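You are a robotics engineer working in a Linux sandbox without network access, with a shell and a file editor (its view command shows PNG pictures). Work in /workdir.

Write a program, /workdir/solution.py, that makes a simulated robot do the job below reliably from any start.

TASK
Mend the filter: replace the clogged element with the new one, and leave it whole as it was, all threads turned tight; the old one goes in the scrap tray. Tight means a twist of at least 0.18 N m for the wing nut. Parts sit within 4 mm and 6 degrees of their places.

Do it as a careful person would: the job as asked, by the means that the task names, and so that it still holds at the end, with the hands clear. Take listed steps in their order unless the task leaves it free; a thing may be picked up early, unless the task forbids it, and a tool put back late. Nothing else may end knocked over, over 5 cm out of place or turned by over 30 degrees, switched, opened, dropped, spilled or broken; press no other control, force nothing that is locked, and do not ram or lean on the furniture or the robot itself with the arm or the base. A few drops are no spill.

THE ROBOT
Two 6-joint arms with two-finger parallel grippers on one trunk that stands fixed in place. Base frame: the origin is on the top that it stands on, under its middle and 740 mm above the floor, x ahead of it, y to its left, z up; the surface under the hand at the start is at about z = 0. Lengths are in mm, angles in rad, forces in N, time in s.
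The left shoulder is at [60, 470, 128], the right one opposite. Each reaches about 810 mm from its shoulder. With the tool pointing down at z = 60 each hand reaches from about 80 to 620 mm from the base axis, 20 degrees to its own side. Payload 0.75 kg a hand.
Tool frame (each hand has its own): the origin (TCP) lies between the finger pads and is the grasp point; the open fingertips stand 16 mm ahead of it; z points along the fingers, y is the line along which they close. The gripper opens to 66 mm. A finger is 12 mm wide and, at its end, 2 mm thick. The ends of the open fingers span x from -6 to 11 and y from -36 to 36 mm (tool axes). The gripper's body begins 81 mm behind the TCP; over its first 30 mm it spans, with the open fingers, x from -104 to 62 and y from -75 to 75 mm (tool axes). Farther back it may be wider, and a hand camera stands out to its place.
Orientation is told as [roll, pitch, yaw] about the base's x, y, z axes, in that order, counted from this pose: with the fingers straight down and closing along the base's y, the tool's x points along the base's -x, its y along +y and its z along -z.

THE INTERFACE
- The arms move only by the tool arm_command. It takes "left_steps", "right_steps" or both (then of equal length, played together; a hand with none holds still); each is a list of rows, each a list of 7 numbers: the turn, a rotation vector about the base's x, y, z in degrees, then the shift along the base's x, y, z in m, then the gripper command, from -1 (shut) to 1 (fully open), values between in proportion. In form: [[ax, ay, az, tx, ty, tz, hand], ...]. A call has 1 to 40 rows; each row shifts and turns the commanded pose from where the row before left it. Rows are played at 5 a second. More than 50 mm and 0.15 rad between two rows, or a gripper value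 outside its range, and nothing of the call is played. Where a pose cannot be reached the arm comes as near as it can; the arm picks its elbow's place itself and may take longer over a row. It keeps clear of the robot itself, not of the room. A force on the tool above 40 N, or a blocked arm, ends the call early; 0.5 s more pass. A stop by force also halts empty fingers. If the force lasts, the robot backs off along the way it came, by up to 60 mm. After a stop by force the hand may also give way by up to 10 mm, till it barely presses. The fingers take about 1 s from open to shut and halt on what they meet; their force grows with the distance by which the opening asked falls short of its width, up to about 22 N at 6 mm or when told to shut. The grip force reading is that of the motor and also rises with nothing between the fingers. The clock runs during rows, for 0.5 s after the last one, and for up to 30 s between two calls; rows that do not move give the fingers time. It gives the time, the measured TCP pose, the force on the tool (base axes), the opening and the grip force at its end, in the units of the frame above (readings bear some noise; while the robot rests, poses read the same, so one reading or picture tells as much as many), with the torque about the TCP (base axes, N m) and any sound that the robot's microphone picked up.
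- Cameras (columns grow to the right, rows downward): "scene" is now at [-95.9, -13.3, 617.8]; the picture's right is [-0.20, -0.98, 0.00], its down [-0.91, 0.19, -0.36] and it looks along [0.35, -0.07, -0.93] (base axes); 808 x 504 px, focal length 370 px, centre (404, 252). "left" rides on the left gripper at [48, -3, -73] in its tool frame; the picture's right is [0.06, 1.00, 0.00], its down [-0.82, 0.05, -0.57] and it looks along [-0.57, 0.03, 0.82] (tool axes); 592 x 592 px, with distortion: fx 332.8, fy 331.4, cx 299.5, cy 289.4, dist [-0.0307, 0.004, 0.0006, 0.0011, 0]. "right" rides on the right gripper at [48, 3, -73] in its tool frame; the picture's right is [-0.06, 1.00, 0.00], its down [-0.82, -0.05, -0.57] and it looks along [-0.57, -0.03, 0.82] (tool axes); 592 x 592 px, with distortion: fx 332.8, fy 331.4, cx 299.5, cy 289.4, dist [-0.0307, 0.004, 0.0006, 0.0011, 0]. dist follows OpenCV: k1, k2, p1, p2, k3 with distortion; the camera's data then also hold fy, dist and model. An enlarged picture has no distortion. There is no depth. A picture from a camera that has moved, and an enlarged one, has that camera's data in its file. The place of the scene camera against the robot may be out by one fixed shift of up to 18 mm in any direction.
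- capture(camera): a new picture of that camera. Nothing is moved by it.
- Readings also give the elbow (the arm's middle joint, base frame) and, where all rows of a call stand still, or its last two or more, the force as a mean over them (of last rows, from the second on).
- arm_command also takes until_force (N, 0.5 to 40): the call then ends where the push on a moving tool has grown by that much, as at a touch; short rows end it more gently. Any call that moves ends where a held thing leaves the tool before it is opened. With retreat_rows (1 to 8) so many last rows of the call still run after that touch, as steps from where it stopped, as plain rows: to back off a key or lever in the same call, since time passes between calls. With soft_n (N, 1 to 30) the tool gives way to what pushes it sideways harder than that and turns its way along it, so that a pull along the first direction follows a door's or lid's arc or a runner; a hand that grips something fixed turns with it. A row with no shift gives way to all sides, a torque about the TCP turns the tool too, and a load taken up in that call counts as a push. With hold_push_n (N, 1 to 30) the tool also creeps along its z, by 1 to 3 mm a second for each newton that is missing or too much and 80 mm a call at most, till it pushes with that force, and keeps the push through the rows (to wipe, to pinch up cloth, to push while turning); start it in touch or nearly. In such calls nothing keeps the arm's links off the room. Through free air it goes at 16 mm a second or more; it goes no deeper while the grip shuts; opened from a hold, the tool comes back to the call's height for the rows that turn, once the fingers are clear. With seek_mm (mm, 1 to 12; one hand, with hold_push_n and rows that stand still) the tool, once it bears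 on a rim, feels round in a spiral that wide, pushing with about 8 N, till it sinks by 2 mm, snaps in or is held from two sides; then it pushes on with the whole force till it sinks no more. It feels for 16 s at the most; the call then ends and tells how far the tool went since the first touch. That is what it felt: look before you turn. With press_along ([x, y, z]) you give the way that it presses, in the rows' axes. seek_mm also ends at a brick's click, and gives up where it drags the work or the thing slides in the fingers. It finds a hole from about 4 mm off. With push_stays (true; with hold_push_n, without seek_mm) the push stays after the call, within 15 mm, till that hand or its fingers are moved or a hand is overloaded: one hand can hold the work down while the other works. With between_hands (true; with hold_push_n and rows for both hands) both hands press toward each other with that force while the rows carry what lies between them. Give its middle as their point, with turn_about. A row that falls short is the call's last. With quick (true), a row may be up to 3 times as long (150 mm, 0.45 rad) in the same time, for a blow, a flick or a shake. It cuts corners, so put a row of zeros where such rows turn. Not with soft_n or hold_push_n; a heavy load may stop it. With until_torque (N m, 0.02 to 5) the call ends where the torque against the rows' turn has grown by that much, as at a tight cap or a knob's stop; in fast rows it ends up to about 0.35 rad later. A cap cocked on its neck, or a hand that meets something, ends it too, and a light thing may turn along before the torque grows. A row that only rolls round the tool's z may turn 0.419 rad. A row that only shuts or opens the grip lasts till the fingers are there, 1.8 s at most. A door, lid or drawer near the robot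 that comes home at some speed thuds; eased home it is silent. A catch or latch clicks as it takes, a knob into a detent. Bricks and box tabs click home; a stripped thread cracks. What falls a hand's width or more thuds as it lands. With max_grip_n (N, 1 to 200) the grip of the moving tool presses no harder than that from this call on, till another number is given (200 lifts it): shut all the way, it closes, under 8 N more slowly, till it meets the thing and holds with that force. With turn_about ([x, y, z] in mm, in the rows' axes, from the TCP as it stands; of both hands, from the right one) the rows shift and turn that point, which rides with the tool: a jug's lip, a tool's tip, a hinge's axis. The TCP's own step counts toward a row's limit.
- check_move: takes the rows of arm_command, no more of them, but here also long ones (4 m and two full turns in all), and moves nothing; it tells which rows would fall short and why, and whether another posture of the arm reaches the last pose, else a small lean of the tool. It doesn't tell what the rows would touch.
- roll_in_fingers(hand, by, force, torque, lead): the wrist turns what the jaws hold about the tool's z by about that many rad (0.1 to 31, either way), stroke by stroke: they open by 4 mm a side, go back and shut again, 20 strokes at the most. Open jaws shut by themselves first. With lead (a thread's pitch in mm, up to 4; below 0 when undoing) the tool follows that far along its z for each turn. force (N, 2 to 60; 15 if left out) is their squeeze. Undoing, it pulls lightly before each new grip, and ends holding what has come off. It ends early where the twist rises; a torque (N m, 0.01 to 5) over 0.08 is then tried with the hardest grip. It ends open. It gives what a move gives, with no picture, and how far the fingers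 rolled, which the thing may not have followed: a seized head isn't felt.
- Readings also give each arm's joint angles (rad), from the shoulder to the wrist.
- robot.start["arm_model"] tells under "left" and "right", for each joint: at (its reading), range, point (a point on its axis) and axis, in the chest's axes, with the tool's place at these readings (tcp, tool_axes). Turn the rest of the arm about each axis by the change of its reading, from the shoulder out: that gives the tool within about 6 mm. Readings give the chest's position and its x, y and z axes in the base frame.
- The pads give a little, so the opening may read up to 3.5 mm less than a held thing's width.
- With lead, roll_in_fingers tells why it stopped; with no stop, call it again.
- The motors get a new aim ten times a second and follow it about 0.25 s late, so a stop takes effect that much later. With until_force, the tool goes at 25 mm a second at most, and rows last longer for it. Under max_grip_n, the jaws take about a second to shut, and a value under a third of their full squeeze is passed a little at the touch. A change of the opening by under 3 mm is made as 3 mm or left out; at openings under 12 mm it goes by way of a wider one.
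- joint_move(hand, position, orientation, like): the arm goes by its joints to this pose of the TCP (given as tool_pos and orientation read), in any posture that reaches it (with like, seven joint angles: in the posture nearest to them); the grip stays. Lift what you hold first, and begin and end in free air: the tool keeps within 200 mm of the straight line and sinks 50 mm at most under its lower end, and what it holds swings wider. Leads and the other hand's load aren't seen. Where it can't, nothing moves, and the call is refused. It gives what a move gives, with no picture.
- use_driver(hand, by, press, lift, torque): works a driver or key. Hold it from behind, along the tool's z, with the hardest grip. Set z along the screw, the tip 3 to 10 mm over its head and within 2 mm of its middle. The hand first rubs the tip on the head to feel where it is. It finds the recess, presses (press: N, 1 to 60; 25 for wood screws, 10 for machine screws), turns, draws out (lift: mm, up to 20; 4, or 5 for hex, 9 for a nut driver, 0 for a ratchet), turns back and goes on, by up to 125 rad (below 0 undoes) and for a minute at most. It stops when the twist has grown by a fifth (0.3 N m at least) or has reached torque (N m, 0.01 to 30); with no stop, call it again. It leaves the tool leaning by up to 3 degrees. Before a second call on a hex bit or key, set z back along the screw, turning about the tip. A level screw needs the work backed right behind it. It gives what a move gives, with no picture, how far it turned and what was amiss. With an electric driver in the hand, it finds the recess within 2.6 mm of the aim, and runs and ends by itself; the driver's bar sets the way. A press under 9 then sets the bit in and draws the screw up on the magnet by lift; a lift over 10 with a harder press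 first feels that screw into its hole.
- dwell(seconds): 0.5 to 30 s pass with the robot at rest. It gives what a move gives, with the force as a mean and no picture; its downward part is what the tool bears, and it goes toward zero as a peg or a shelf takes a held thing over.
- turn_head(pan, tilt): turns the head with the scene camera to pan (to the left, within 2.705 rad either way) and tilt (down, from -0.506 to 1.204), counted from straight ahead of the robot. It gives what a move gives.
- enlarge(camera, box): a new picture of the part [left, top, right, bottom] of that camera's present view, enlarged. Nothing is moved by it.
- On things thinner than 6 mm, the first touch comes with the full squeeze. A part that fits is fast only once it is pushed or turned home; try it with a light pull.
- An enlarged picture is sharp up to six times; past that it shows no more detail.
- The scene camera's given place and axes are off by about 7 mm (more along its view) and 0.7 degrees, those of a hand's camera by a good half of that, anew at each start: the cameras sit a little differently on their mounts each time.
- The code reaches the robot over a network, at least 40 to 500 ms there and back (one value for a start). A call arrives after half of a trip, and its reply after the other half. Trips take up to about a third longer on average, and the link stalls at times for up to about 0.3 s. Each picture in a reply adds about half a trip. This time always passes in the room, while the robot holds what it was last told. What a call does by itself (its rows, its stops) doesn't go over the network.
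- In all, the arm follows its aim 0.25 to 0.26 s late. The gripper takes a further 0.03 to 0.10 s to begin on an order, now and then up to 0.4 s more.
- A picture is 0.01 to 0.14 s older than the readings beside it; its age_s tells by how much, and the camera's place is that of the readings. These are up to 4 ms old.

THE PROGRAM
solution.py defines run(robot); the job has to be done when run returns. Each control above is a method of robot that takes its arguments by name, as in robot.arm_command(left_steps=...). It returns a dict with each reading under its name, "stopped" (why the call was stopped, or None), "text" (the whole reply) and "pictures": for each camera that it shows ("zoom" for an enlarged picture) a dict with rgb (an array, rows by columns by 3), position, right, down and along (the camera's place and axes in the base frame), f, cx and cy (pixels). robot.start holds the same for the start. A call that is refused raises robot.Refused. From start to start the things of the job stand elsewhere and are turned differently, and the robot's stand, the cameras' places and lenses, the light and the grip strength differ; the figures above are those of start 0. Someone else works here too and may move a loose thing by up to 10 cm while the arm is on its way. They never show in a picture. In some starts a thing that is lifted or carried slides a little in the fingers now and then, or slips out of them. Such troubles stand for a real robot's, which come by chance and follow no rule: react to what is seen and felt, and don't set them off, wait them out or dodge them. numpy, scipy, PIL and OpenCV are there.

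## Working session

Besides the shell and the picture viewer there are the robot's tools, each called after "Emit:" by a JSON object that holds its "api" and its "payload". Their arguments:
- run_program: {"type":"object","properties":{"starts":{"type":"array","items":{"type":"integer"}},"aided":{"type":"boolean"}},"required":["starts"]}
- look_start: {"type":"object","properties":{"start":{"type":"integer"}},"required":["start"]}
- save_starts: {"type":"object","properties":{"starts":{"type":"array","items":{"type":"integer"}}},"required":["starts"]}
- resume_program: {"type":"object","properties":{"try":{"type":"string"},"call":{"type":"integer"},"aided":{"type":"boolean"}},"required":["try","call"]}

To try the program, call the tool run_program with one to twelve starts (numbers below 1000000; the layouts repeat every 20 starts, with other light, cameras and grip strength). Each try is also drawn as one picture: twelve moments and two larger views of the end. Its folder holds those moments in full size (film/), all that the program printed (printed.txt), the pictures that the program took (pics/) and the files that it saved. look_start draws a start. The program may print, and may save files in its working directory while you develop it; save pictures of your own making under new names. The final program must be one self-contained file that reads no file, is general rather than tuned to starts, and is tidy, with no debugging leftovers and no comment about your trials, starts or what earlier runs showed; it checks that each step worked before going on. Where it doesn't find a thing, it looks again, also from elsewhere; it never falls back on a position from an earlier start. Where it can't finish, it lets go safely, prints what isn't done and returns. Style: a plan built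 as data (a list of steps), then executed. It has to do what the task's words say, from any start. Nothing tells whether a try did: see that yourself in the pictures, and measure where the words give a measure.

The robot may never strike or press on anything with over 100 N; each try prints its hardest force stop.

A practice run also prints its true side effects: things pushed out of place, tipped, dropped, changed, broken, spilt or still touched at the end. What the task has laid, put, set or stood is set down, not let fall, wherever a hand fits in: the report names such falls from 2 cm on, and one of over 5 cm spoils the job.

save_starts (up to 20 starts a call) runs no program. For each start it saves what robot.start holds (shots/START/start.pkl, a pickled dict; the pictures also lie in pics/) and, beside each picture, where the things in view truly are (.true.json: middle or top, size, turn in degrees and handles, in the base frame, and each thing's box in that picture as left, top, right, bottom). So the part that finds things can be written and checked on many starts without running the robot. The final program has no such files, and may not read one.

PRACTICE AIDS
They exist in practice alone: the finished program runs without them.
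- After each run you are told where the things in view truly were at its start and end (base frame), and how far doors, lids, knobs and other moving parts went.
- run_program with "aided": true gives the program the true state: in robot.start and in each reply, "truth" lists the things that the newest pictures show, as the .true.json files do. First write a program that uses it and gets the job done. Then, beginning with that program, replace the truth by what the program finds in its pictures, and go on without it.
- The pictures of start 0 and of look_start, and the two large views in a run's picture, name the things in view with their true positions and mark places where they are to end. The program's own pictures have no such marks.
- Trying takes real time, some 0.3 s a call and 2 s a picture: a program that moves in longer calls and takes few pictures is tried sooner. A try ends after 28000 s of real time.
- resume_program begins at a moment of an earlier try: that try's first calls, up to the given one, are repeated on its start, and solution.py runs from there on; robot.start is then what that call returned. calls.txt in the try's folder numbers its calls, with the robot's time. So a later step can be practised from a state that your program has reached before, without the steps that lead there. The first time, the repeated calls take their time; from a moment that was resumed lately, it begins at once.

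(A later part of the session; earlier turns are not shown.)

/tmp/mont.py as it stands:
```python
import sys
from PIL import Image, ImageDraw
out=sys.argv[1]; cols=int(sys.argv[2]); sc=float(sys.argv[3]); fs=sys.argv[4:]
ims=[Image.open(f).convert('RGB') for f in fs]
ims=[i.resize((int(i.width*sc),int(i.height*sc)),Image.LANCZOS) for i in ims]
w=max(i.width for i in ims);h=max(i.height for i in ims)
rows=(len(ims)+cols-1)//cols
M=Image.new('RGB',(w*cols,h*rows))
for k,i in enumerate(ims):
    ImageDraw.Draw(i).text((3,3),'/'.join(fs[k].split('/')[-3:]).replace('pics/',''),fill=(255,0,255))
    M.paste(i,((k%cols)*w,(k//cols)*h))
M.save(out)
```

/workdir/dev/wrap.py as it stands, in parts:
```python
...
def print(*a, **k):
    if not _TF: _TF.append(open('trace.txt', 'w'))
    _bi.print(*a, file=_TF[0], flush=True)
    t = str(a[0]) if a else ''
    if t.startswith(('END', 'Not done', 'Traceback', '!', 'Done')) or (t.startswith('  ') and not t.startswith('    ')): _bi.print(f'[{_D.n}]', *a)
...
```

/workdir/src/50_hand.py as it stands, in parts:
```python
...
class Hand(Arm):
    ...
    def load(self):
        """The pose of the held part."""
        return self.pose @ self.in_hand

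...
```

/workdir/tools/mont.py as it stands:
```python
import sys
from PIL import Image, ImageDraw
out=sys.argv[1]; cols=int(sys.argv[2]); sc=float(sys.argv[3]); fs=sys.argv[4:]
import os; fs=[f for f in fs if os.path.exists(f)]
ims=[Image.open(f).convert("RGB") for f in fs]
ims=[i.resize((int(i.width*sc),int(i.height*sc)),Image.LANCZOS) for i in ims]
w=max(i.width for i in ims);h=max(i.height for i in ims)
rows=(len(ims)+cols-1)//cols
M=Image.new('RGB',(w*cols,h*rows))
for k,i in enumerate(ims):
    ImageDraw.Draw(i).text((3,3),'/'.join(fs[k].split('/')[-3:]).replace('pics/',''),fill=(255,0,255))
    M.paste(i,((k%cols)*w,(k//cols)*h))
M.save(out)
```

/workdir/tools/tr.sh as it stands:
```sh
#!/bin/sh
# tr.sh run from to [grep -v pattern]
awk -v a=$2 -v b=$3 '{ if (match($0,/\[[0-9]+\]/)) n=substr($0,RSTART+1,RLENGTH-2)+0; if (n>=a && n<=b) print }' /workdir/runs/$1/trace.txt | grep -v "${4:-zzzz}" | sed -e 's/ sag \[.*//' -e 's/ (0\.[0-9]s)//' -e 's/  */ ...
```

```bash
cd /workdir && for s in "10 196 215" "6 206 228" "19 207 232" "2 252 280" "14 258 285" "16 217 236"; do set -- $s; echo "== $1"; W=190 sh tools/tr.sh 021_start$1 $2 $3 "cross miss\|opening\|search_stud"; done
```

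```text
== 10
 the clogged element has slipped out of the fingers
 [203] 299s search_table share 0.69 moved [ 3.6 -2.1 -3.6] at [255. 216.1 -3.6] tilt [ 0.1 -0.2] yaw -1 
 [211] 301s search_table clogged element share 0.12 moved [-11.4 -8. -16.1] at [554. 487.8 -16.1] tilt [-0. 0.3] yaw -0 TRUE[211] [279.0, 200.0] z[-4.0, 67.0] yaw98.0 tilt90
 [211] 301s search_table clogged element share 0.36 moved [11.9 19.6 7.7] at [594. 487.2 35.8] tilt 91 yaw 121 TRUE[211] [279.0, 200.0] z[-4.0, 67.0] yaw98.0 tilt90
== 6
 the clogged element has slipped out of the fingers
 [213] 308s search_table share 0.73 moved [ 3.7 -2.2 -3.9] at [246.9 308.7 -3.9] tilt [-0.7 -0. ] yaw -0 
 [217] 308s search_table clogged element share 0.20 moved [-5. -9.5 -2.8] at [229.4 260.7 -2.8] tilt [ 0.1 -0. ] yaw -1 TRUE[217] [231.0, 281.0] z[-7.0, 70.0] yaw99.0 tilt90
 [217] 308s search_table clogged element share 0.29 moved [-8.1 1.8 -3.8] at [193.7 267. 23.5] tilt 90 yaw 9 TRUE[217] [231.0, 281.0] z[-7.0, 70.0] yaw99.0 tilt90
 [222] 311s search_table clogged element share 0.18 moved [ -5.3 -11.4 -5.3] at [231.3 258.6 -5.3] tilt [ 0.3 -0.5] yaw 1 TRUE[222] [231.0, 281.0] z[-7.0, 70.0] yaw99.0 tilt90
 [222] 311s search_table clogged element share 0.27 moved [-10.2 -1.7 -1.5] at [193.6 267.9 25.9] tilt 90 yaw 0 TRUE[222] [231.0, 281.0] z[-7.0, 70.0] yaw99.0 tilt90
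 [223] 311s search_table clogged element share 0.08 moved [-37. -1.5 -22.8] at [272.2 305.4 -22.8] tilt [0.1 0.1] yaw 2 TRUE[223] [231.0, 281.0] z[-7.0, 70.0] yaw99.0 tilt90
 [223] 311s search_table clogged element share 0.23 moved [ -5.8 -16.8 -13.8] at [271. 284. 13.7] tilt 90 yaw 11 TRUE[223] [231.0, 281.0] z[-7.0, 70.0] yaw99.0 tilt90
 [224] 311s search_table clogged element share 0.02 moved [29.8 7.6 19.7] at [236.2 378.9 19.7] tilt [0. 0.] yaw 1 TRUE[224] [231.0, 281.0] z[-7.0, 70.0] yaw99.0 tilt90
 [224] 311s search_table clogged element share 0.07 moved [22.5 0.8 12.4] at [222.2 339.7 39.8] tilt 90 yaw 78 TRUE[224] [231.0, 281.0] z[-7.0, 70.0] yaw99.0 tilt90
== 19
 the clogged element has slipped out of the fingers
 [214] 304s search_table share 0.67 moved [ 1.7 -2.5 -3.4] at [218.1 259. -3.4] tilt [-0.1 -0. ] yaw -0 
 [218] 304s search_table clogged element share 0.16 moved [-3.3 0.8 4.8] at [369.9 126.9 4.8] tilt [ 0.2 -0.6] yaw -4 TRUE[218] [361.0, 135.0] z[-6.0, 62.0] yaw3.0 tilt90
 [218] 304s search_table clogged element share 0.39 moved [-1.6 3.2 0.6] at [369.9 161.9 28.6] tilt 91 yaw -87 TRUE[218] [361.0, 135.0] z[-6.0, 62.0] yaw3.0 tilt90
 [223] 307s search_table clogged element share 0.19 moved [-11.9 -0.3 -7.1] at [356.5 120.4 -7.1] tilt [-0.2 0.1] yaw -3 TRUE[223] [361.0, 135.0] z[-6.0, 62.0] yaw3.0 tilt90
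 [223] 307s search_table clogged element share 0.28 moved [ 0.8 -6.6 -2.9] at [367.2 147.2 24.7] tilt 90 yaw -87 TRUE[223] [361.0, 135.0] z[-6.0, 62.0] yaw3.0 tilt90
 [224] 307s search_table clogged element share 0.11 moved [ -5.2 -2.9 -16.6] at [504.2 519.7 -16.6] tilt [0.2 0. ] yaw -0 TRUE[224] [361.0, 135.0] z[-6.0, 62.0] yaw3.0 tilt90
 [224] 307s search_table clogged element share 0.30 moved [ 5.4 13.4 13.2] at [491.1 513.2 40.6] tilt 90 yaw 44 TRUE[224] [361.0, 135.0] z[-6.0, 62.0] yaw3.0 tilt90
 [225] 307s search_table clogged element share 0.04 moved [ -9.5 -14.8 -10.8] at [238.7 208.9 -10.8] tilt [-0. -0.] yaw 0 TRUE[225] [361.0, 135.0] z[-6.0, 62.0] yaw3.0 tilt90
 [225] 307s search_table clogged element share 0.13 moved [-11.5 -20.5 -15.6] at [269.7 203. 11.9] tilt 90 yaw 180 TRUE[225] [361.0, 135.0] z[-6.0, 62.0] yaw3.0 tilt90
 [230] 311s search_table clogged element share 0.20 moved [-1.6 0.1 6.9] at [369.4 131.5 6.9] tilt [ 0.2 -0.3] yaw -6 TRUE[230] [361.0, 135.0] z[-6.0, 62.0] yaw3.0 tilt90
 [230] 311s search_table clogged element share 0.36 moved [ 0.2 3.2 -2.4] at [370.2 167.4 24.7] tilt 89 yaw -88 TRUE[230] [361.0, 135.0] z[-6.0, 62.0] yaw3.0 tilt90
== 2
 the spring has slipped out of the fingers
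 [262] 366s search_table spring share 0.15 moved [ -6.5 -21. -11.8] at [172.1 315.2 -11.8] tilt [-0.1 -0. ] yaw 2 TRUE[262] [312.0, 238.0] z[-4.0, 33.0] yaw-20.0 tilt90
 [262] 366s search_table spring share 0.23 moved [ 4.2 14.9 8.6] at [174.8 351.2 22.6] tilt 90 yaw -1 TRUE[262] [312.0, 238.0] z[-4.0, 33.0] yaw-20.0 tilt90
 [263] 366s search_table spring share 0.19 moved [ 20.5 -20.8 4.7] at [331.9 188.7 4.7] tilt [-0.1 -0.1] yaw 1 TRUE[263] [312.0, 238.0] z[-4.0, 33.0] yaw-20.0 tilt90
 [263] 366s search_table spring share 0.23 moved [19.7 -2.3 11.7] at [328.9 214.8 25.7] tilt 90 yaw -74 TRUE[263] [312.0, 238.0] z[-4.0, 33.0] yaw-20.0 tilt90
 [264] 366s search_table spring share 0.21 moved [-2.9 -1.8 -3.2] at [ 532.5 -415.5 -3.2] tilt [0.1 0.1] yaw -2 TRUE[264] [312.0, 238.0] z[-4.0, 33.0] yaw-20.0 tilt90
 [264] 366s search_table spring share 0.24 moved [ 3.3 4.6 -1. ] at [ 546.6 -407.8 13. ] tilt 90 yaw -170 TRUE[264] [312.0, 238.0] z[-4.0, 33.0] yaw-20.0 tilt90
 [265] 366s search_table spring share 0.18 moved [5.8 3.8 3.7] at [ 534.3 -513. 3.7] tilt [-0.1 0.1] yaw -0 TRUE[265] [312.0, 238.0] z[-4.0, 33.0] yaw-20.0 tilt90
 [265] 366s search_table spring share 0.32 moved [ 5. 5.3 -2.1] at [ 541.2 -509.7 11.9] tilt 90 yaw -167 TRUE[265] [312.0, 238.0] z[-4.0, 33.0] yaw-20.0 tilt90
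 [270] 370s search_table spring share 0.16 moved [ -5.8 -20.6 -13.6] at [164.6 319.4 -13.6] tilt [-0.1 -0. ] yaw 1 TRUE[270] [312.0, 238.0] z[-4.0, 33.0] yaw-20.0 tilt90
 [270] 370s search_table spring share 0.20 moved [ 3.3 12.2 7.9] at [165.7 352.4 21.8] tilt 90 yaw -1 TRUE[270] [312.0, 238.0] z[-4.0, 33.0] yaw-20.0 tilt90
 [271] 370s search_table spring share 0.21 moved [14.2 -4.9 10.4] at [360.8 -69.2 10.4] tilt [-0.1 -0.1] yaw -1 TRUE[271] [312.0, 238.0] z[-4.0, 33.0] yaw-20.0 tilt90
 [271] 370s search_table spring share 0.39 moved [27.9 11.9 25.7] at [375.2 -60.5 39.8] tilt 90 yaw 96 TRUE[271] [312.0, 238.0] z[-4.0, 33.0] yaw-20.0 tilt90
 [272] 370s search_table spring share 0.25 moved [-3.3 -0. -3.3] at [ 517.8 -406. -3.3] tilt [0.1 0.1] yaw -3 TRUE[272] [312.0, 238.0] z[-4.0, 33.0] yaw-20.0 tilt90
 [272] 370s search_table spring share 0.25 moved [ 3.6 5.6 -0.7] at [ 532.5 -398.8 13.3] tilt 90 yaw -168 TRUE[272] [312.0, 238.0] z[-4.0, 33.0] yaw-20.0 tilt90
 [273] 370s search_table spring share 0.24 moved [-4.1 -1.3 -1.8] at [ 509.2 -507.2 -1.8] tilt [0.1 0.1] yaw 0 TRUE[273] [312.0, 238.0] z[-4.0, 33.0] yaw-20.0 tilt90
 [273] 370s search_table spring share 0.29 moved [4.1 5.8 0.3] at [ 509.6 -501.9 14.4] tilt 90 yaw 14 TRUE[273] [312.0, 238.0] z[-4.0, 33.0] yaw-20.0 tilt90
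 [278] 374s search_table spring share 0.14 moved [ -5.9 -20.9 -11.6] at [179.9 316.1 -11.6] tilt [-0. -0.] yaw 0 TRUE[278] [312.0, 238.0] z[-4.0, 33.0] yaw-20.0 tilt90
 [278] 374s search_table spring share 0.22 moved [ 3.4 16.2 9. ] at [197.2 353.1 23.1] tilt 90 yaw 180 TRUE[278] [312.0, 238.0] z[-4.0, 33.0] yaw-20.0 tilt90
 [279] 374s search_table spring share 0.19 moved [ 18.9 -23.7 5.3] at [340. 190. 5.3] tilt [-0.1 -0. ] yaw -4 TRUE[279] [312.0, 238.0] z[-4.0, 33.0] yaw-20.0 tilt90
 [279] 374s search_table spring share 0.32 moved [ -2.8 -12.7 -3.5] at [315.2 193.6 10.5] tilt 90 yaw 68 TRUE[279] [312.0, 238.0] z[-4.0, 33.0] yaw-20.0 tilt90
 [280] 374s search_table spring share 0.07 moved [ 4.7 17.1 -0.7] at [ 66.4 -16.8 -0.7] tilt [-0. 0.] yaw 1 TRUE[280] [312.0, 238.0] z[-4.0, 33.0] yaw-20.0 tilt90
 [280] 374s search_table spring share 0.39 moved [ 1.6 -11.9 2.3] at [ 71. -48. 16.3] tilt 90 yaw 164 TRUE[280] [312.0, 238.0] z[-4.0, 33.0] yaw-20.0 tilt90
== 14
 the spring has slipped out of the fingers
 [267] 377s search_table spring share 0.13 moved [ -4.4 -22. -8.9] at [279.9 182.4 -8.9] tilt [ 0. -0.] yaw -0 TRUE[264] [390.0, -78.0] z[3.0, 38.0] yaw63.0 tilt90
 [267] 377s search_table spring share 0.23 moved [ 2.5 18. 7.7] at [278.8 221.4 21.7] tilt 90 yaw 7 TRUE[264] [390.0, -78.0] z[3.0, 38.0] yaw63.0 tilt90
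 [272] 380s search_table spring share 0.14 moved [ -3.9 -22.2 -10.5] at [278.4 182.5 -10.5] tilt [0. 0.] yaw 1 TRUE[264] [390.0, -78.0] z[3.0, 38.0] yaw63.0 tilt90
 [272] 380s search_table spring share 0.22 moved [6.1 0.1 2.2] at [280.4 204.6 16.2] tilt 90 yaw 2 TRUE[264] [390.0, -78.0] z[3.0, 38.0] yaw63.0 tilt90
 [277] 382s search_table spring share 0.14 moved [ -3.7 -23.8 -8.6] at [279.6 184.7 -8.6] tilt [0. 0.] yaw 1 TRUE[264] [390.0, -78.0] z[3.0, 38.0] yaw63.0 tilt90
 [277] 382s search_table spring share 0.22 moved [ 3.6 16.9 6.3] at [294.9 225.8 20.3] tilt 90 yaw -177 TRUE[264] [390.0, -78.0] z[3.0, 38.0] yaw63.0 tilt90
 [282] 386s search_table spring share 0.24 moved [-4. -0.7 -1.8] at [ 641.6 -543. -1.8] tilt [-0. 0.] yaw -1 TRUE[264] [390.0, -78.0] z[3.0, 38.0] yaw63.0 tilt90
 [282] 386s search_table spring share 0.41 moved [-1.3 1.6 -4.4] at [ 649.7 -534.7 9.5] tilt 90 yaw -132 TRUE[264] [390.0, -78.0] z[3.0, 38.0] yaw63.0 tilt90
 [283] 386s search_table spring share 0.22 moved [5.5 3.8 2.2] at [ 643.9 -639.9 2.2] tilt [-0.1 -0. ] yaw -1 TRUE[264] [390.0, -78.0] z[3.0, 38.0] yaw63.0 tilt90
 [283] 386s search_table spring share 0.30 moved [ 2.9 6.6 -1.7] at [ 633.5 -639.1 12.3] tilt 90 yaw 14 TRUE[264] [390.0, -78.0] z[3.0, 38.0] yaw63.0 tilt90
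== 16
 the cover has slipped out of the fingers
 [235] 349s search_table cover share 0.08 moved [3.3 8.5 0.6] at [ 701. -390.7 0.6] tilt [-0.1 0.1] yaw -2 TRUE[235] [504.0, -181.0] z[-17.0, 91.0] yaw-29.0 tilt140
 [235] 349s search_table cover share 0.16 moved [ 0.9 -10.1 17.3] at [ 702.9 -447.8 56.3] tilt 90 yaw 90 TRUE[235] [504.0, -181.0] z[-17.0, 91.0] yaw-29.0 tilt140
 [235] 349s search_table cover share 0.19 moved [ -2.9 -10.2 16.4] at [ 725. -412.6 76.4] tilt 135 yaw 173 TRUE[235] [504.0, -181.0] z[-17.0, 91.0] yaw-29.0 tilt140
 [235] 349s search_table cover share 0.06 moved [ 7.9 -1.4 12.7] at [ 705.4 -400.5 80.7] tilt [0.2 0. ] yaw -0 TRUE[235] [504.0, -181.0] z[-17.0, 91.0] yaw-29.0 tilt140
```

```bash
cd /workdir && cat > tools/pic.py <<'E'
"""pic.py run n -> file of the first picture at or after call n (optionally of a kind)"""
import sys,pickle,glob,os
def pics(run):
    L=[r for r in pickle.load(open(f'/workdir/runs/{run}/log.pkl','rb')) if r['name'] in ('capture','enlarge')]
    F=sorted([f for f in glob.glob(f'/workdir/runs/{run}/pics/*.png') if not os.path.basename(f).startswith('000')], key=lambda f:int(os.path.basename(f).split('_')[0]))
    return {r['n']:f for r,f in zip(L,F)}
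if __name__=='__main__':
    P=pics(sys.argv[1]); kind=sys.argv[3] if len(sys.argv)>3 else ''
    print(next(f for n,f in P.items() if n>=int(sys.argv[2]) and kind in f))
E
python3 tools/mont.py /tmp/m.png 2 1.0 $(python3 tools/pic.py 021_start10 199 scene) $(python3 tools/pic.py 021_start6 209 scene) $(python3 tools/pic.py 021_start19 210 scene) $(python3 tools/pic.py 021_start2 255 scene) $(python3 tools/pic.py 021_start14 261 scene) $(python3 tools/pic.py 021_start16 220 scene)
```

```text
(no output)
```

View /tmp/m.png

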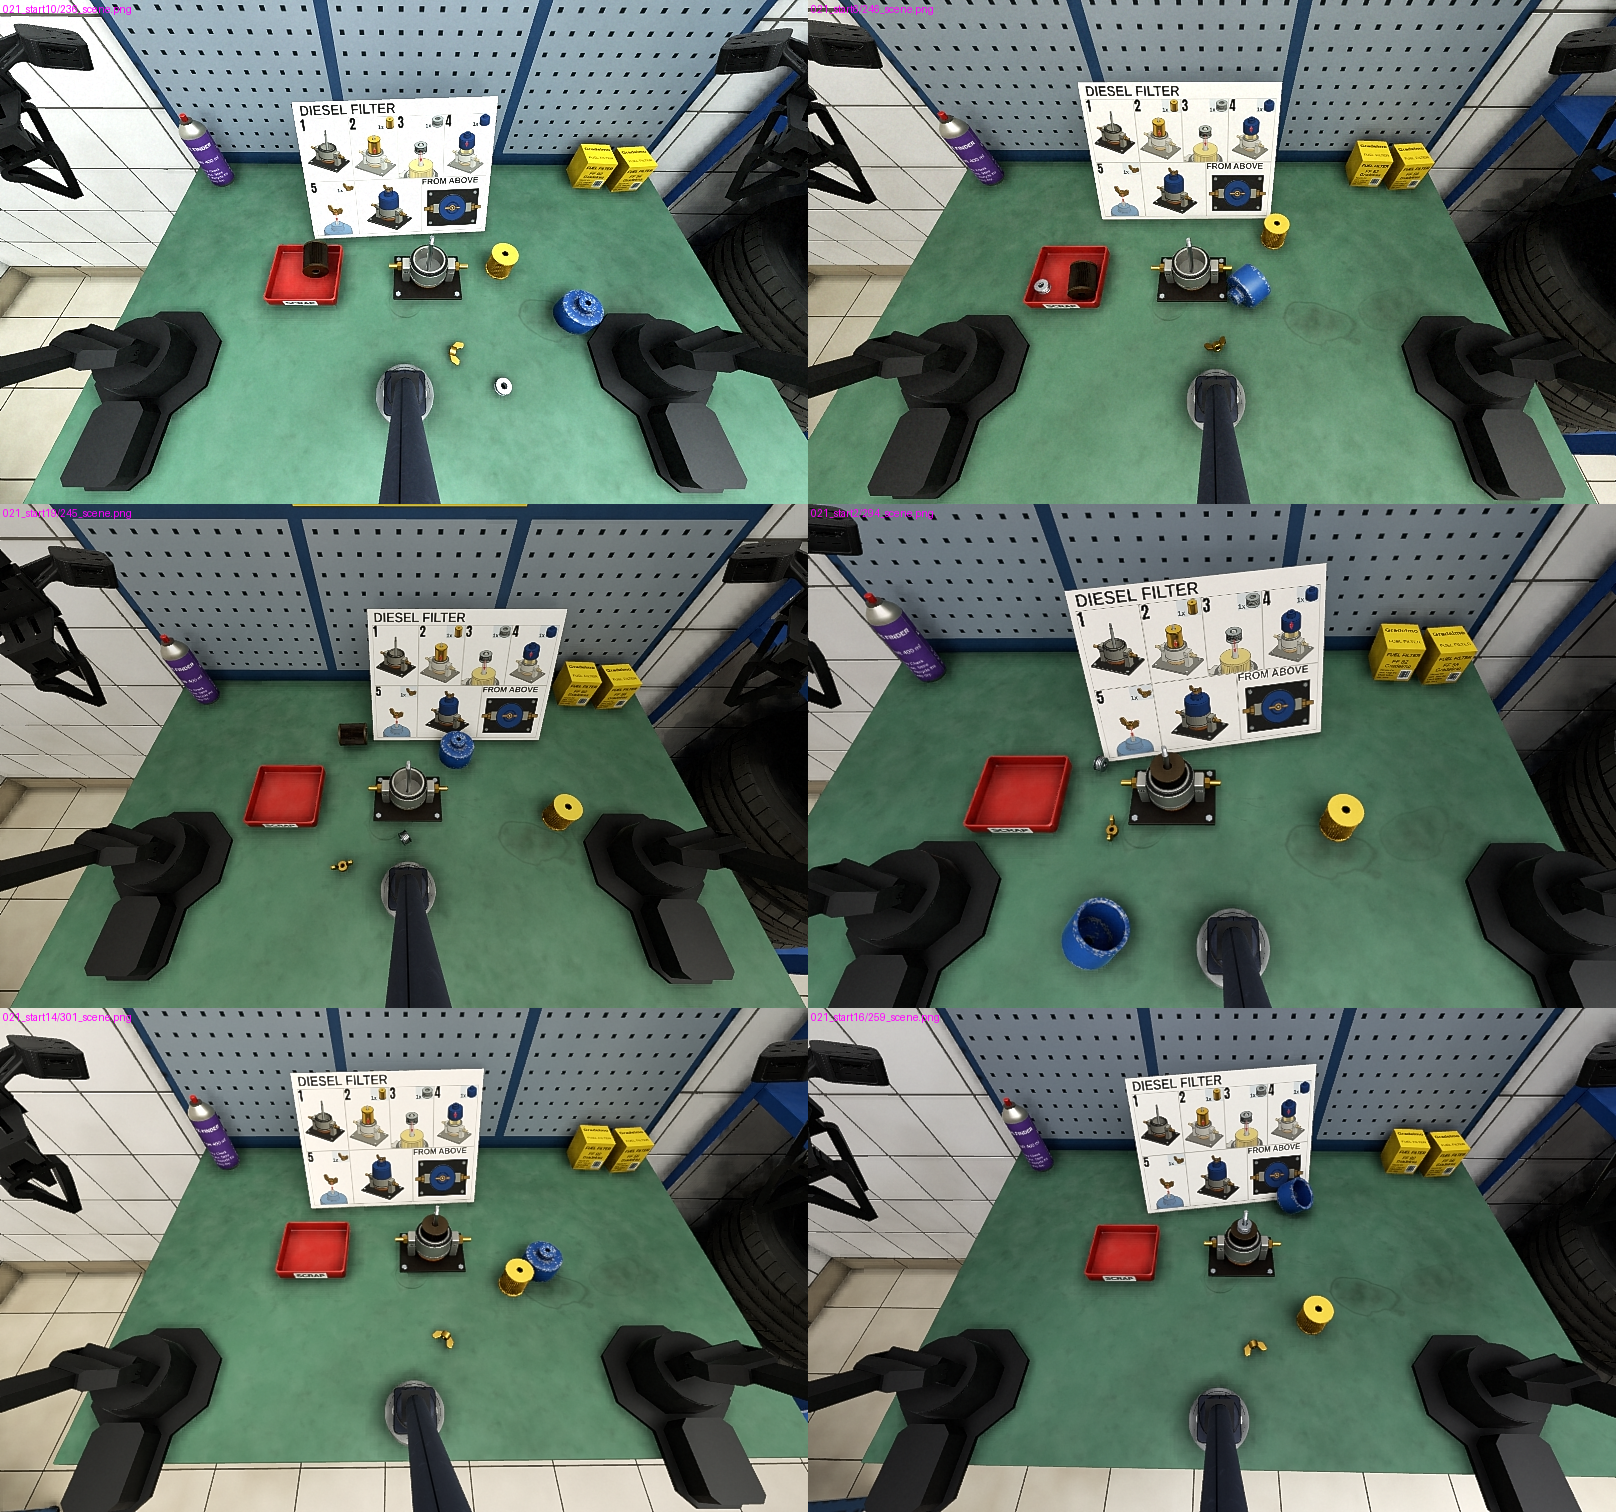

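```bash
cd /workdir && wc -l src/*.py dev/*.py && cat src/10_geom.py src/20_shapes.py
```

```text
    84 src/10_geom.py
   106 src/20_shapes.py
   302 src/30_vision.py
   213 src/40_arm.py
   163 src/50_hand.py
   351 src/60_bench.py
   430 src/70_job.py
    43 src/90_main.py
    19 dev/an.py
    15 dev/an2.py
    17 dev/an3.py
    13 dev/an4.py
    15 dev/an5.py
    21 dev/an6.py
   103 dev/arm_old.py
    37 dev/ba0.py
    20 dev/bot0.py
    13 dev/c1.py
    18 dev/c2.py
    30 dev/c3.py
    17 dev/e1.py
    36 dev/e10.py
    23 dev/e2.py
    13 dev/e3.py
    24 dev/e4.py
    17 dev/e5.py
     7 dev/e6.py
    22 dev/e7.py
    26 dev/e8.py
    27 dev/e9.py
     3 dev/env.py
    41 dev/hand0.py
    24 dev/kin.py
    56 dev/lib0.py
    39 dev/m1.py
    36 dev/models0.py
    43 dev/plan.py
    11 dev/t1.py
    32 dev/t2.py
    15 dev/t3.py
     8 dev/t4.py
    14 dev/t5.py
    83 dev/util.py
   116 dev/wrap.py
    24 dev/x_body.py
    21 dev/x_drop.py
    23 dev/x_lean.py
    14 dev/x_survey.py
    16 dev/x_tq.py
  2844 total
import copy
from collections import namedtuple
from contextlib import suppress
from dataclasses import dataclass, replace
from functools import cached_property

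import cv2
import numpy as np
from scipy.ndimage import maximum_filter1d
from scipy.spatial import ConvexHull
from scipy.spatial.transform import Rotation

UP = np.array([0.0, 0.0, 1.0])
LEVEL = np.array([1.0, 1.0, 0.0])
FINGERS_DOWN = np.diag([-1.0, 1.0, -1.0])


# ---------------------------------------------------------------- geometry

def rot(vector):
    return Rotation.from_rotvec(vector).as_matrix()


def rotvec(matrix):
    return Rotation.from_matrix(matrix).as_rotvec()


def unit(vector):
    return np.asarray(vector, float) / np.linalg.norm(vector)


def apart(a, b):
    """The distance between places as seen from above."""
    return np.linalg.norm(np.subtract(a, b)[..., :2], axis=-1)


def wrap(angle, period=2 * np.pi):
    return (angle + period / 2) % period - period / 2


def swing(a, b):
    """The smallest turn that lays direction a on direction b."""
    axis = np.cross(a, b)
    size = np.linalg.norm(axis)
    return rot(axis / size * np.arctan2(size, np.dot(a, b))) if size > 1e-9 else np.eye(3)


class Pose:
    """A rigid frame: axes R (as columns) and origin p."""

    def __init__(self, R=np.eye(3), p=(0, 0, 0)):
        self.R, self.p = np.array(R, float), np.array(p, float)

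    def __matmul__(self, other):
        return Pose(self.R @ other.R, self.R @ other.p + self.p)

    def __call__(self, points):
        return np.asarray(points, float) @ self.R.T + self.p

    @property
    def inv(self):
        return Pose(self.R.T, -self.R.T @ self.p)

    @property
    def z(self):
        return self.R[:, 2]

    @property
    def tilt(self):
        return np.degrees(np.arccos(np.clip(self.R[2, 2], -1, 1)))

    @property
    def yaw(self):
        return np.arctan2(-self.R[0, 1], self.R[1, 1])

    def shifted(self, shift):
        return Pose(self.R, self.p + shift)

    def turned(self, turn, about):
        return Pose(turn @ self.R, turn @ (self.p - about) + about)


def standing(place, yaw=0.0):
    return Pose(rot(UP * yaw), place)


# ---------------------------------------------------------------- shapes (mm; each stands on its own origin)

@dataclass(eq=False)
class Solid:
    """The convex hull of some points, in one colour.

    weight tells how far its outline is trusted; a round face with facing 1 or -1 shows only from above or below.
    """
    points: np.ndarray
    colour: str = ""
    weight: float = 1.0
    facing: int = 0

    @cached_property
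    def planes(self):
        return np.unique(ConvexHull(self.points, qhull_options="QJ").equations.round(3), axis=0)

    def distance(self, points):
        """How far points are outside of it, at the least."""
        return (points @ self.planes[:, :3].T + self.planes[:, 3]).max(axis=-1)


def room_among(solids, points):
    return np.min([solid.distance(points) for solid in solids], axis=0)


def lathe(*profile, sides=48, at=(0, 0)):
    angles = np.arange(sides) * 2 * np.pi / sides
    return np.array([[at[0] + r * np.cos(a), at[1] + r * np.sin(a), z] for r, z in profile for a in angles])


def block(xs, ys, zs):
    return np.array([[x, y, z] for x in xs for y in ys for z in zs], float)


def base_shape():
    solids = [Solid(block((-54.4, 54.4), (-74, 74), (0, PLATE_TOP)), "dark")]
    solids += [Solid(lathe((5.3, 10.5), sides=6, at=(x, y)), "light", 2) for x in (-43.4, 43.4) for y in (-63, 63)]
    for side in (-1, 1):
        port = Pose([[1, 0, 0], [0, 0, side], [0, -side, 0]], (0, 0, 53.7))
        solids += [Solid(port(lathe((4.8, 63), (4.8, 81.8), sides=24)), "yellow", 2),
                   Solid(port(lathe((8.5, 56), (8.5, 63), sides=6)), "yellow", 0),
                   Solid(block((-13.2, 13.2), (38 * side, 54.3 * side), (6, 65.9)), "light", 0.3)]
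    return solids + [Solid(lathe((40.5, 30), (40.5, 75)), "light", 0), Solid(lathe((38, 77)), "dark"),
                     Solid(lathe((BOWL_RADIUS, 77), (BOWL_RADIUS, BOWL_RIM)), "light")]


def stud_shape(foot):
    return [Solid(lathe((5, foot), (4.5, STUD_TOP), sides=16), "stud", 0)] if foot < STUD_TOP else []


def bores(radius, height, colour="bore"):
    return [Solid(lathe((radius, z), sides=24), colour, facing=facing) for z, facing in ((0, -1), (height, 1))]


def nut_shape():
    wing = ((6, 2), (6, 12), (13.5, 23.5), (20, 23.5), (21.8, 20.4), (19.1, 8.5))
    wings = [Solid(np.array([[x, side * y, z] for x in (-2, 2) for y, z in wing]), "brass") for side in (-1, 1)]
    return wings + [Solid(lathe((9, 0), (9, 12.2)), "brass")] + bores(4.1, 12.2)


def cover_shape():
    return [Solid(lathe((39, 0), (39, 45.8), (17, 52)), "paint"), Solid(lathe((16.5, 52), (16.5, 67)), "paint"),
            Solid(lathe((5.6, 68), sides=24), "black", 2, facing=1), Solid(lathe((33.5, 0)), "bore", 0.5, facing=-1)]


def spring_shape():
    lower, upper = lathe((14, 0), (14, 1.2)), lathe((14, 14.8), (14, 16))
    return [Solid(lower, "steel"), Solid(upper, "steel"), Solid(lathe((12.5, 2), (12.5, 14)), "coil", 0),
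            Solid(lower, "steel", facing=-1), Solid(upper, "steel", facing=1)] + bores(6.2, 16)


def element_shape(wall, cap, bore):
    return [Solid(lathe((27.5, 0), (27.5, 66)), wall), Solid(lathe((27.5, 0), (27.5, 1)), cap, facing=-1),
            Solid(lathe((27.5, 65), (27.5, 66)), cap, facing=1)] + bores(6.8, 66, bore)


def finger_shape(opening):
    """The two fingers, in the tool's frame."""
    return [Solid(np.vstack([block((-2.5, 7.5), side * (opening / 2 + np.array([0, 2])), [16]),
                             block((-25.5, 15), side * (opening / 2 + np.array([8.4, 23])), [-25])]), "black")
            for side in (-1, 1)]


def placed(solids, pose, weight=1.0):
    return [replace(solid, points=pose(solid.points), weight=solid.weight * weight) for solid in solids]


def all_points(solids):
    return np.vstack([solid.points for solid in solids])


STUD_TOP, BOWL_RIM, BOWL_RADIUS, PLATE_TOP, TRAY_FLOOR = 158.0, 82.5, 32.5, 6.6, 4.0
BASE = base_shape()
TRAY = [Solid(np.vstack([block((-66, 66), (-71, 71), [0]), block((-70, 70), (-75, 75), [30])]), "red")]
TRAY_WALLS = [block(xs, ys, (0, 30)) for side in (-1, 1)
              for xs, ys in (((63 * side, 70 * side), (-75, 75)), ((-70, 70), (68 * side, 75 * side)))]
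FILTER_ENVELOPES = [BASE[0].points, block((-14, 14), (-82, 82), (0, 66)), lathe((41, 0), (41, 77), sides=12),
                    lathe((7, 0), (7, STUD_TOP), sides=8)]
LEAFLET = [Solid(np.vstack([block((-96, -94), (-210, 210), [0]), block((54, 56), (-210, 210), [259])]), "paper")]
LEAFLET_FRAME = np.vstack([LEAFLET[0].points, block([96], (-210, 210), [0])])
MAST = np.vstack([lathe((30, 0), sides=8), lathe((30, 570), sides=8, at=(-120, 0))])
MAST_FOOT = [Solid(lathe((62, 0), (62, 15), sides=16), "light")]
ARM_FOOT = lathe((80, 0), (60, 190), sides=12)
```

```bash
cd /workdir && cat src/30_vision.py
```

```text
# ---------------------------------------------------------------- pictures

TABLE_GREEN = np.array([80.0, 117.0, 91.0])
PLAIN_COLOURS = ("cream", "steel", "brown")
GOOD_SHARE, SURE_SHARE = 0.55, 0.72


def ramp(value, low, high):
    return np.clip((value - low) / (high - low), 0, 1)


def shade(rgb, colour):
    """How much white-balanced pixels look like a colour, from 0 to 1."""
    r, g, b = np.moveaxis(rgb + 5.0, -1, 0)
    top = np.maximum(np.maximum(r, g), b)
    if colour == "green":
        return ramp(g / r, 1.12, 1.32) * ramp(g / b, 1.0, 1.14) * ramp(g, 18, 34)
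    if colour == "blue":
        return ramp(b / r, 1.2, 1.55) * ramp(b / g, 0.95, 1.15) * ramp(b, 20, 40)
    if colour in ("yellow", "cream"):
        return ramp(g / b, 1.4, 1.8) * ramp(r / g, 0.85, 1.0) * ramp(r / g, 2.1, 1.7) * ramp(r, 25, 50)
    if colour == "brass":
        return ramp(g / b, 1.2, 1.55) * ramp(r / g, 0.76, 0.9) * ramp(r / g, 2.1, 1.7) * ramp(r, 8, 16)
    if colour == "bore":
        return ramp(top, 110, 55)
    if colour == "brown":
        return ramp(r / g, 1.02, 1.12) * ramp(r / g, 1.8, 1.5) * ramp(g / b, 2.1, 1.7) * ramp(r, 14, 26) * ramp(r, 150, 110)
    if colour == "red":
        return ramp(r / g, 1.7, 2.3) * ramp(g / b, 1.7, 1.3) * ramp(r, 30, 60)
    if colour == "light":
        return ramp(np.minimum(np.minimum(r, g), b) / top, 0.7, 0.84) * ramp(top, 65, 115)
    if colour == "paper":
        return ramp(np.minimum(np.minimum(r, g), b) / top, 0.68, 0.8) * ramp(top, 128, 162)
    if colour == "steel":
        return ramp(np.minimum(np.minimum(r, g), b) / top, 0.72, 0.85) * ramp(top, 45, 75)
    if colour == "dark":
        return ramp(top, 120, 85) * (1 - shade(rgb, "green")) * (1 - shade(rgb, "blue")) * (1 - shade(rgb, "yellow"))
    if colour == "black":
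        return ramp(top, 55, 32)
    if colour == "paint":
        return np.maximum(ramp(b / r, 1.1, 1.45) * ramp(b / g, 0.95, 1.12) * ramp(b, 14, 28), 0.3 * shade(rgb, "light"))
    raise ValueError(colour)


def white_balance(rgb, last_gains):
    """Gains that give the table its usual green; the last ones if too little of it shows."""
    pixels = cv2.blur(rgb, (5, 5))[::4, ::4].reshape(-1, 3).astype(float)
    r, g, b = pixels.T
    table = pixels[(g > 1.18 * r) & (g > 1.03 * b) & (g > 45)]
    if len(table) < 0.04 * len(pixels):
        return np.array(last_gains)
    lit = table[table[:, 1] >= np.percentile(table[:, 1], 30)]
    return TABLE_GREEN / np.median(lit, axis=0)


class View:
    """A picture with its camera."""

    def __init__(self, picture, gains=(1.0, 1.0, 1.0)):
        rgb = np.asarray(picture["rgb"])
        self.f = picture["f"]
        self.centre = np.array([picture["cx"], picture["cy"]]) - 0.5
        if picture.get("dist") is not None:
            lens = np.array([[self.f, 0, self.centre[0]], [0, picture["fy"], self.centre[1]], [0, 0, 1]])
            ideal = lens.copy()
            ideal[1, 1] = self.f
            rgb = cv2.undistort(rgb, lens, np.array(picture["dist"], float), None, ideal)
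        self.gains = white_balance(rgb, gains)
        self.rgb = (cv2.GaussianBlur(rgb.astype(np.float32), (0, 0), 0.7) * self.gains).astype(np.float32)
        self.size = np.array(rgb.shape[1::-1])
        axes = np.array([picture["right"], picture["down"], picture["along"]]).T
        self.camera = Pose(Rotation.from_matrix(axes).as_matrix(), picture["position"])

    def taken_from(self, camera):
        view = copy.copy(self)
        view.camera = camera
        return view

    def project(self, points):
        local = self.camera.inv(points)
        return self.centre + self.f * local[..., :2] / np.maximum(local[..., 2:], 5.0)

    def rays(self, pixels):
        flat = (np.asarray(pixels, float) - self.centre) / self.f
        return np.concatenate([flat, np.ones_like(flat[..., :1])], axis=-1) @ self.camera.R.T

    def at_height(self, pixels, z):
        rays = self.rays(pixels)
        return self.camera.p + rays * (z - self.camera.p[2]) / rays[..., 2:]

    def shows(self, pixels, margin=0):
        return np.all((pixels >= margin) & (pixels <= self.size - 1 - margin), axis=-1)

    def sample(self, pixels):
        pixels = pixels.astype(np.float32)
        return cv2.remap(self.rgb, pixels[..., 0], pixels[..., 1], cv2.INTER_LINEAR, borderMode=cv2.BORDER_REPLICATE)


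# ---------------------------------------------------------------- fitting shapes to pictures

def paint(view, bodies):
    """Draws bodies, given as (solids, pose), far to near. Returns the picture of solid numbers and the outlines."""
    drawn = []
    for number, (solids, pose) in enumerate(bodies):
        for solid in solids:
            world = pose(solid.points)
            a, b, c = world[:3]
            if view.camera.inv(world)[:, 2].min() < 8 or solid.facing * np.cross(b - a, c - b) @ (view.camera.p - a) < 0:
                continue
            pixels = view.project(world)
            hull = cv2.convexHull(pixels.astype(np.float32), returnPoints=False)[:, 0]
            drawn.append((number, solid, hull, pixels[hull]))
    labels = np.full(view.size[::-1], -1, np.int32)
    for label, (_, _, _, outline) in enumerate(drawn):
        cv2.fillConvexPoly(labels, np.round(np.clip(outline, -8000, 8000) * 8).astype(np.int32), label, shift=3)
    return labels, drawn


def outline_points(view, bodies, own, spacing=3.0):
    """Points on the visible colour borders of body number own: places on it, outward normals, colours."""
    labels, drawn = paint(view, bodies)
    colours = np.array([solid.colour for _, solid, _, _ in drawn] + [""])
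    found = []
    for label, (number, solid, hull, outline) in enumerate(drawn):
        if number != own or not solid.weight:
            continue
        sides = np.roll(outline, -1, axis=0) - outline
        lengths = np.linalg.norm(sides, axis=1) + 1e-9
        ends = np.cumsum(lengths)
        marks = np.arange(spacing / 2, ends[-1], max(spacing, ends[-1] / 250))
        side = np.searchsorted(ends, marks)
        share = (1 - (ends[side] - marks) / lengths[side])[:, None]
        places = solid.points[hull[side]] * (1 - share) + solid.points[np.roll(hull, -1)[side]] * share
        normals = sides[side, ::-1] * [1, -1] / lengths[side, None]
        pixels = view.project(bodies[own][1](places))
        keep = view.shows(pixels, 6)
        places, normals, pixels = places[keep], normals[keep], pixels[keep]
        inner, outer = (labels[tuple(np.round(pixels + k * normals).astype(int).T[::-1])] for k in (-1.5, 3.5))
        keep = (inner == label) & (outer < label) & (colours[outer] != solid.colour)
        if keep.any():
            found.append((solid, places[keep], normals[keep]))
    return found


def find_borders(view, pixels, normals, colour, reach):
    """Along each normal, the offset in pixels at which the colour ends, and how clearly it does."""
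    steps = np.arange(-reach - 4, reach + 5)
    profile = view.sample(pixels[:, None] + steps[:, None] * normals[:, None])
    member = shade(profile, colour)
    middle = np.arange(4, len(steps) - 4)
    drop = sum(member[:, middle - k] - member[:, middle + k] for k in (1, 2, 3)) / 3
    change = np.linalg.norm(profile[:, middle - 1] - profile[:, middle + 1], axis=2)
    if reach <= 6 and colour in PLAIN_COLOURS:
        contrast = change / (np.linalg.norm(profile[:, middle - 1], axis=2) + 30)
        drop = np.maximum(drop, 0.6 * member[:, middle - 2] * ramp(contrast, 0.03, 0.2))
    change /= change.max(axis=1, keepdims=True) + 1e-6
    best = np.argmax(drop * (0.7 + 0.3 * change) - 0.25 * (steps[middle] / reach) ** 2, axis=1)
    rows = np.arange(len(pixels))
    window = profile[rows[:, None], best[:, None] + np.arange(1, 8)]
    contrast = window[:, 0] - window[:, -1]
    inside = np.einsum("nkc,nc->nk", window - window[:, -1:], contrast) / (np.sum(contrast ** 2, 1)[:, None] + 1e-6)
    return steps[middle][best] + np.clip(inside.sum(axis=1) - 3.5, -2, 2), drop[rows, best]


def fit(view, bodies, own, slack, pivot=(0, 0, 0), reaches=(18, 13, 9, 6, 4, 3, 3)):
    """Moves body number own onto its borders in the picture.

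    slack: how far it may be off, as (shift x, y, z in mm, turn x, y, z in degrees) about the pivot on it.
    Returns its pose and the share of its outline that the picture bears out.
    """
    bodies = list(bodies)
    solids, first = bodies[own]
    pose, share = first, 0.0
    stiffness = 1 / (np.array(slack, float) * np.repeat([1, np.pi / 180], 3)) ** 2
    for reach in reaches:
        bodies[own] = (solids, pose)
        groups = outline_points(view, bodies, own)
        if sum(len(places) for _, places, _ in groups) < 12:
            return pose, 0.0
        columns = []
        for solid, places, normals in groups:
            pixels = view.project(pose(places))
            offset, clear = find_borders(view, pixels, normals, solid.colour, reach)
            columns.append((places, normals, pixels + offset[:, None] * normals,
                            ramp(clear, 0.2, 0.5), np.full(len(places), solid.weight)))
        places, normals, targets, clear, weight = map(np.concatenate, zip(*columns))
        for _ in range(4):
            world, centre = pose(places), pose(pivot)
            local = view.camera.inv(world)
            miss = np.sum((targets - view.project(world)) * normals, axis=1)
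            pull = np.column_stack([normals, -np.sum(normals * local[:, :2], axis=1) / local[:, 2]])
            pull = (pull * view.f / local[:, 2:]) @ view.camera.R.T
            jacobian = np.hstack([pull, np.cross(world - centre, pull)])
            trust = 0.3 * weight * clear / (1 + (miss / (reach / 4)) ** 2) / max(1.0, reach / 4) ** 2
            moved = np.r_[centre - first(pivot), rotvec(pose.R @ first.R.T)]
            step = np.linalg.solve((jacobian.T * trust) @ jacobian + np.diag(stiffness),
                                   (jacobian.T * trust) @ miss - stiffness * moved)
            pose = pose.turned(rot(step[3:]), centre).shifted(step[:3])
        share = np.sum(weight * clear * (np.abs(miss) < 1.5)) / np.sum(weight)
    return pose, share


def sweep(view, bodies, own, radius):
    """Slides a body's outline over the picture. Returns the best shift in pixels and its score from 0 to 1."""
    groups = outline_points(view, bodies, own, spacing=6.0)
    if not groups:
        return np.zeros(2), 0.0
    scale, span = 2, int(radius / 2) + 1
    small = cv2.GaussianBlur(cv2.resize(view.rgb, None, fx=1 / scale, fy=1 / scale, interpolation=cv2.INTER_AREA), (0, 0), 0.6)
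    border, maps = span + 3, {}
    score, total = np.zeros((2 * span + 1, 2 * span + 1), np.float32), 0.0
    for solid, places, normals in groups:
        if solid.colour not in maps:
            maps[solid.colour] = np.pad(cv2.GaussianBlur(shade(small, solid.colour), (0, 0), 1.0), border)
        pixels = view.project(bodies[own][1](places)) / scale
        for sign in (1, -1):
            for u, v in np.round(pixels - sign * 2 * normals).astype(int) + border:
                score += sign * solid.weight * maps[solid.colour][v - span:v + span + 1, u - span:u + span + 1]
        total += solid.weight * len(places)
    v, u = np.unravel_index(np.argmax(score), score.shape)
    return scale * np.array([u - span, v - span], float), score[v, u] / total


def best_of(finds, enough=np.inf):
    """Of (pose, share) pairs, the first with share enough, else the best."""
    best = (None, 0.0)
    for found in finds:
        if found[1] >= best[1]:
            best = found
        if best[1] > enough:
            break
    return best


def locate(view, bodies, own, starts, doubt, slack, pivot):
    """Looks for body number own within doubt mm of each start pose. Returns the best pose and its share."""
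    bodies, found = list(bodies), []
    solids = bodies[own][0]
    for start in starts:
        bodies[own] = (solids, start)
        radius = doubt * view.f / max(view.camera.inv(start(pivot))[2], 40)
        shift, score = sweep(view, bodies, own, min(radius, 200))
        centre = view.project(start(pivot))
        turned = start.turned(swing(view.rays(centre), view.rays(centre + shift)), view.camera.p)
        found.append((score, Pose(start.R, turned(pivot) - start.R @ pivot)))
    fits = []
    for _, pose in sorted(found, key=lambda entry: -entry[0])[:3]:
        bodies[own] = (solids, pose)
        fits.append(fit(view, bodies, own, slack, pivot))
    return best_of(fits)


def covered(view, bodies, margin):
    """Where the picture shows one of the bodies, or is within a margin of pixels of it."""
    return cv2.dilate((paint(view, bodies)[0] >= 0).astype(np.uint8), np.ones((2 * margin + 1,) * 2)) > 0


def patches(view, colour, left_out):
    """The middle and the area of each patch of a colour."""
    mask = ((shade(view.rgb, colour) > 0.5) & ~left_out).astype(np.uint8)
    mask = cv2.morphologyEx(mask, cv2.MORPH_CLOSE, np.ones((3, 3)))
    outlines = cv2.findContours(mask, cv2.RETR_EXTERNAL, cv2.CHAIN_APPROX_SIMPLE)[0]
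    moments = [cv2.moments(cv2.convexHull(outline)) for outline in outlines]
    return [(np.array([m["m10"], m["m01"]]) / m["m00"], m["m00"]) for m in moments if m["m00"] > 20]


def picture_area(view, points):
    return cv2.contourArea(cv2.convexHull(view.project(points).astype(np.float32)))


def open_share(view, bodies, own):
    """How much of body number own the picture shows."""
    labels, drawn = paint(view, bodies)
    solids, pose = bodies[own]
    shown = np.isin(labels, [label for label, entry in enumerate(drawn) if entry[0] == own])
    return shown.sum() / picture_area(view, pose(all_points(solids)))


def likely_places(view, shape, colour, known):
    """Places on the table where a patch of the colour that is no known body has about the size of the shape."""
    points, found = all_points(shape), []
    green = cv2.erode((shade(view.rgb, "green") > 0.5).astype(np.uint8), np.ones((7, 7)))
    if not green.any():
        return []
    table, middle = cv2.convexHull(cv2.findNonZero(green)), (points.min(axis=0) + points.max(axis=0)) / 2
    for pixel, area in patches(view, colour, covered(view, known, 3)):
        place = view.at_height(pixel, middle[2]) - middle
        if view.rays(pixel)[2] < -0.2 and cv2.pointPolygonTest(table, view.project(place).tolist(), False) > 0:
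            ratio = area / picture_area(view, points + place)
            if 0.15 < ratio < 2.2:
                found.append((abs(np.log(ratio / 0.85)), place))
    return [place for _, place in sorted(found, key=lambda entry: entry[0])]


def box_around(view, points, margin, least):
    """A box of the picture's own proportions that holds the points and a margin in pixels."""
    pixels = np.clip(view.project(points), 0, view.size)
    low, high = pixels.min(axis=0) - margin, pixels.max(axis=0) + margin
    size = view.size * np.clip(((high - low) / view.size).max(), least, 0.98)
    corner = np.clip((low + high - size) / 2, 0, view.size - size)
    return [int(x) for x in np.r_[corner, corner + size]]
```

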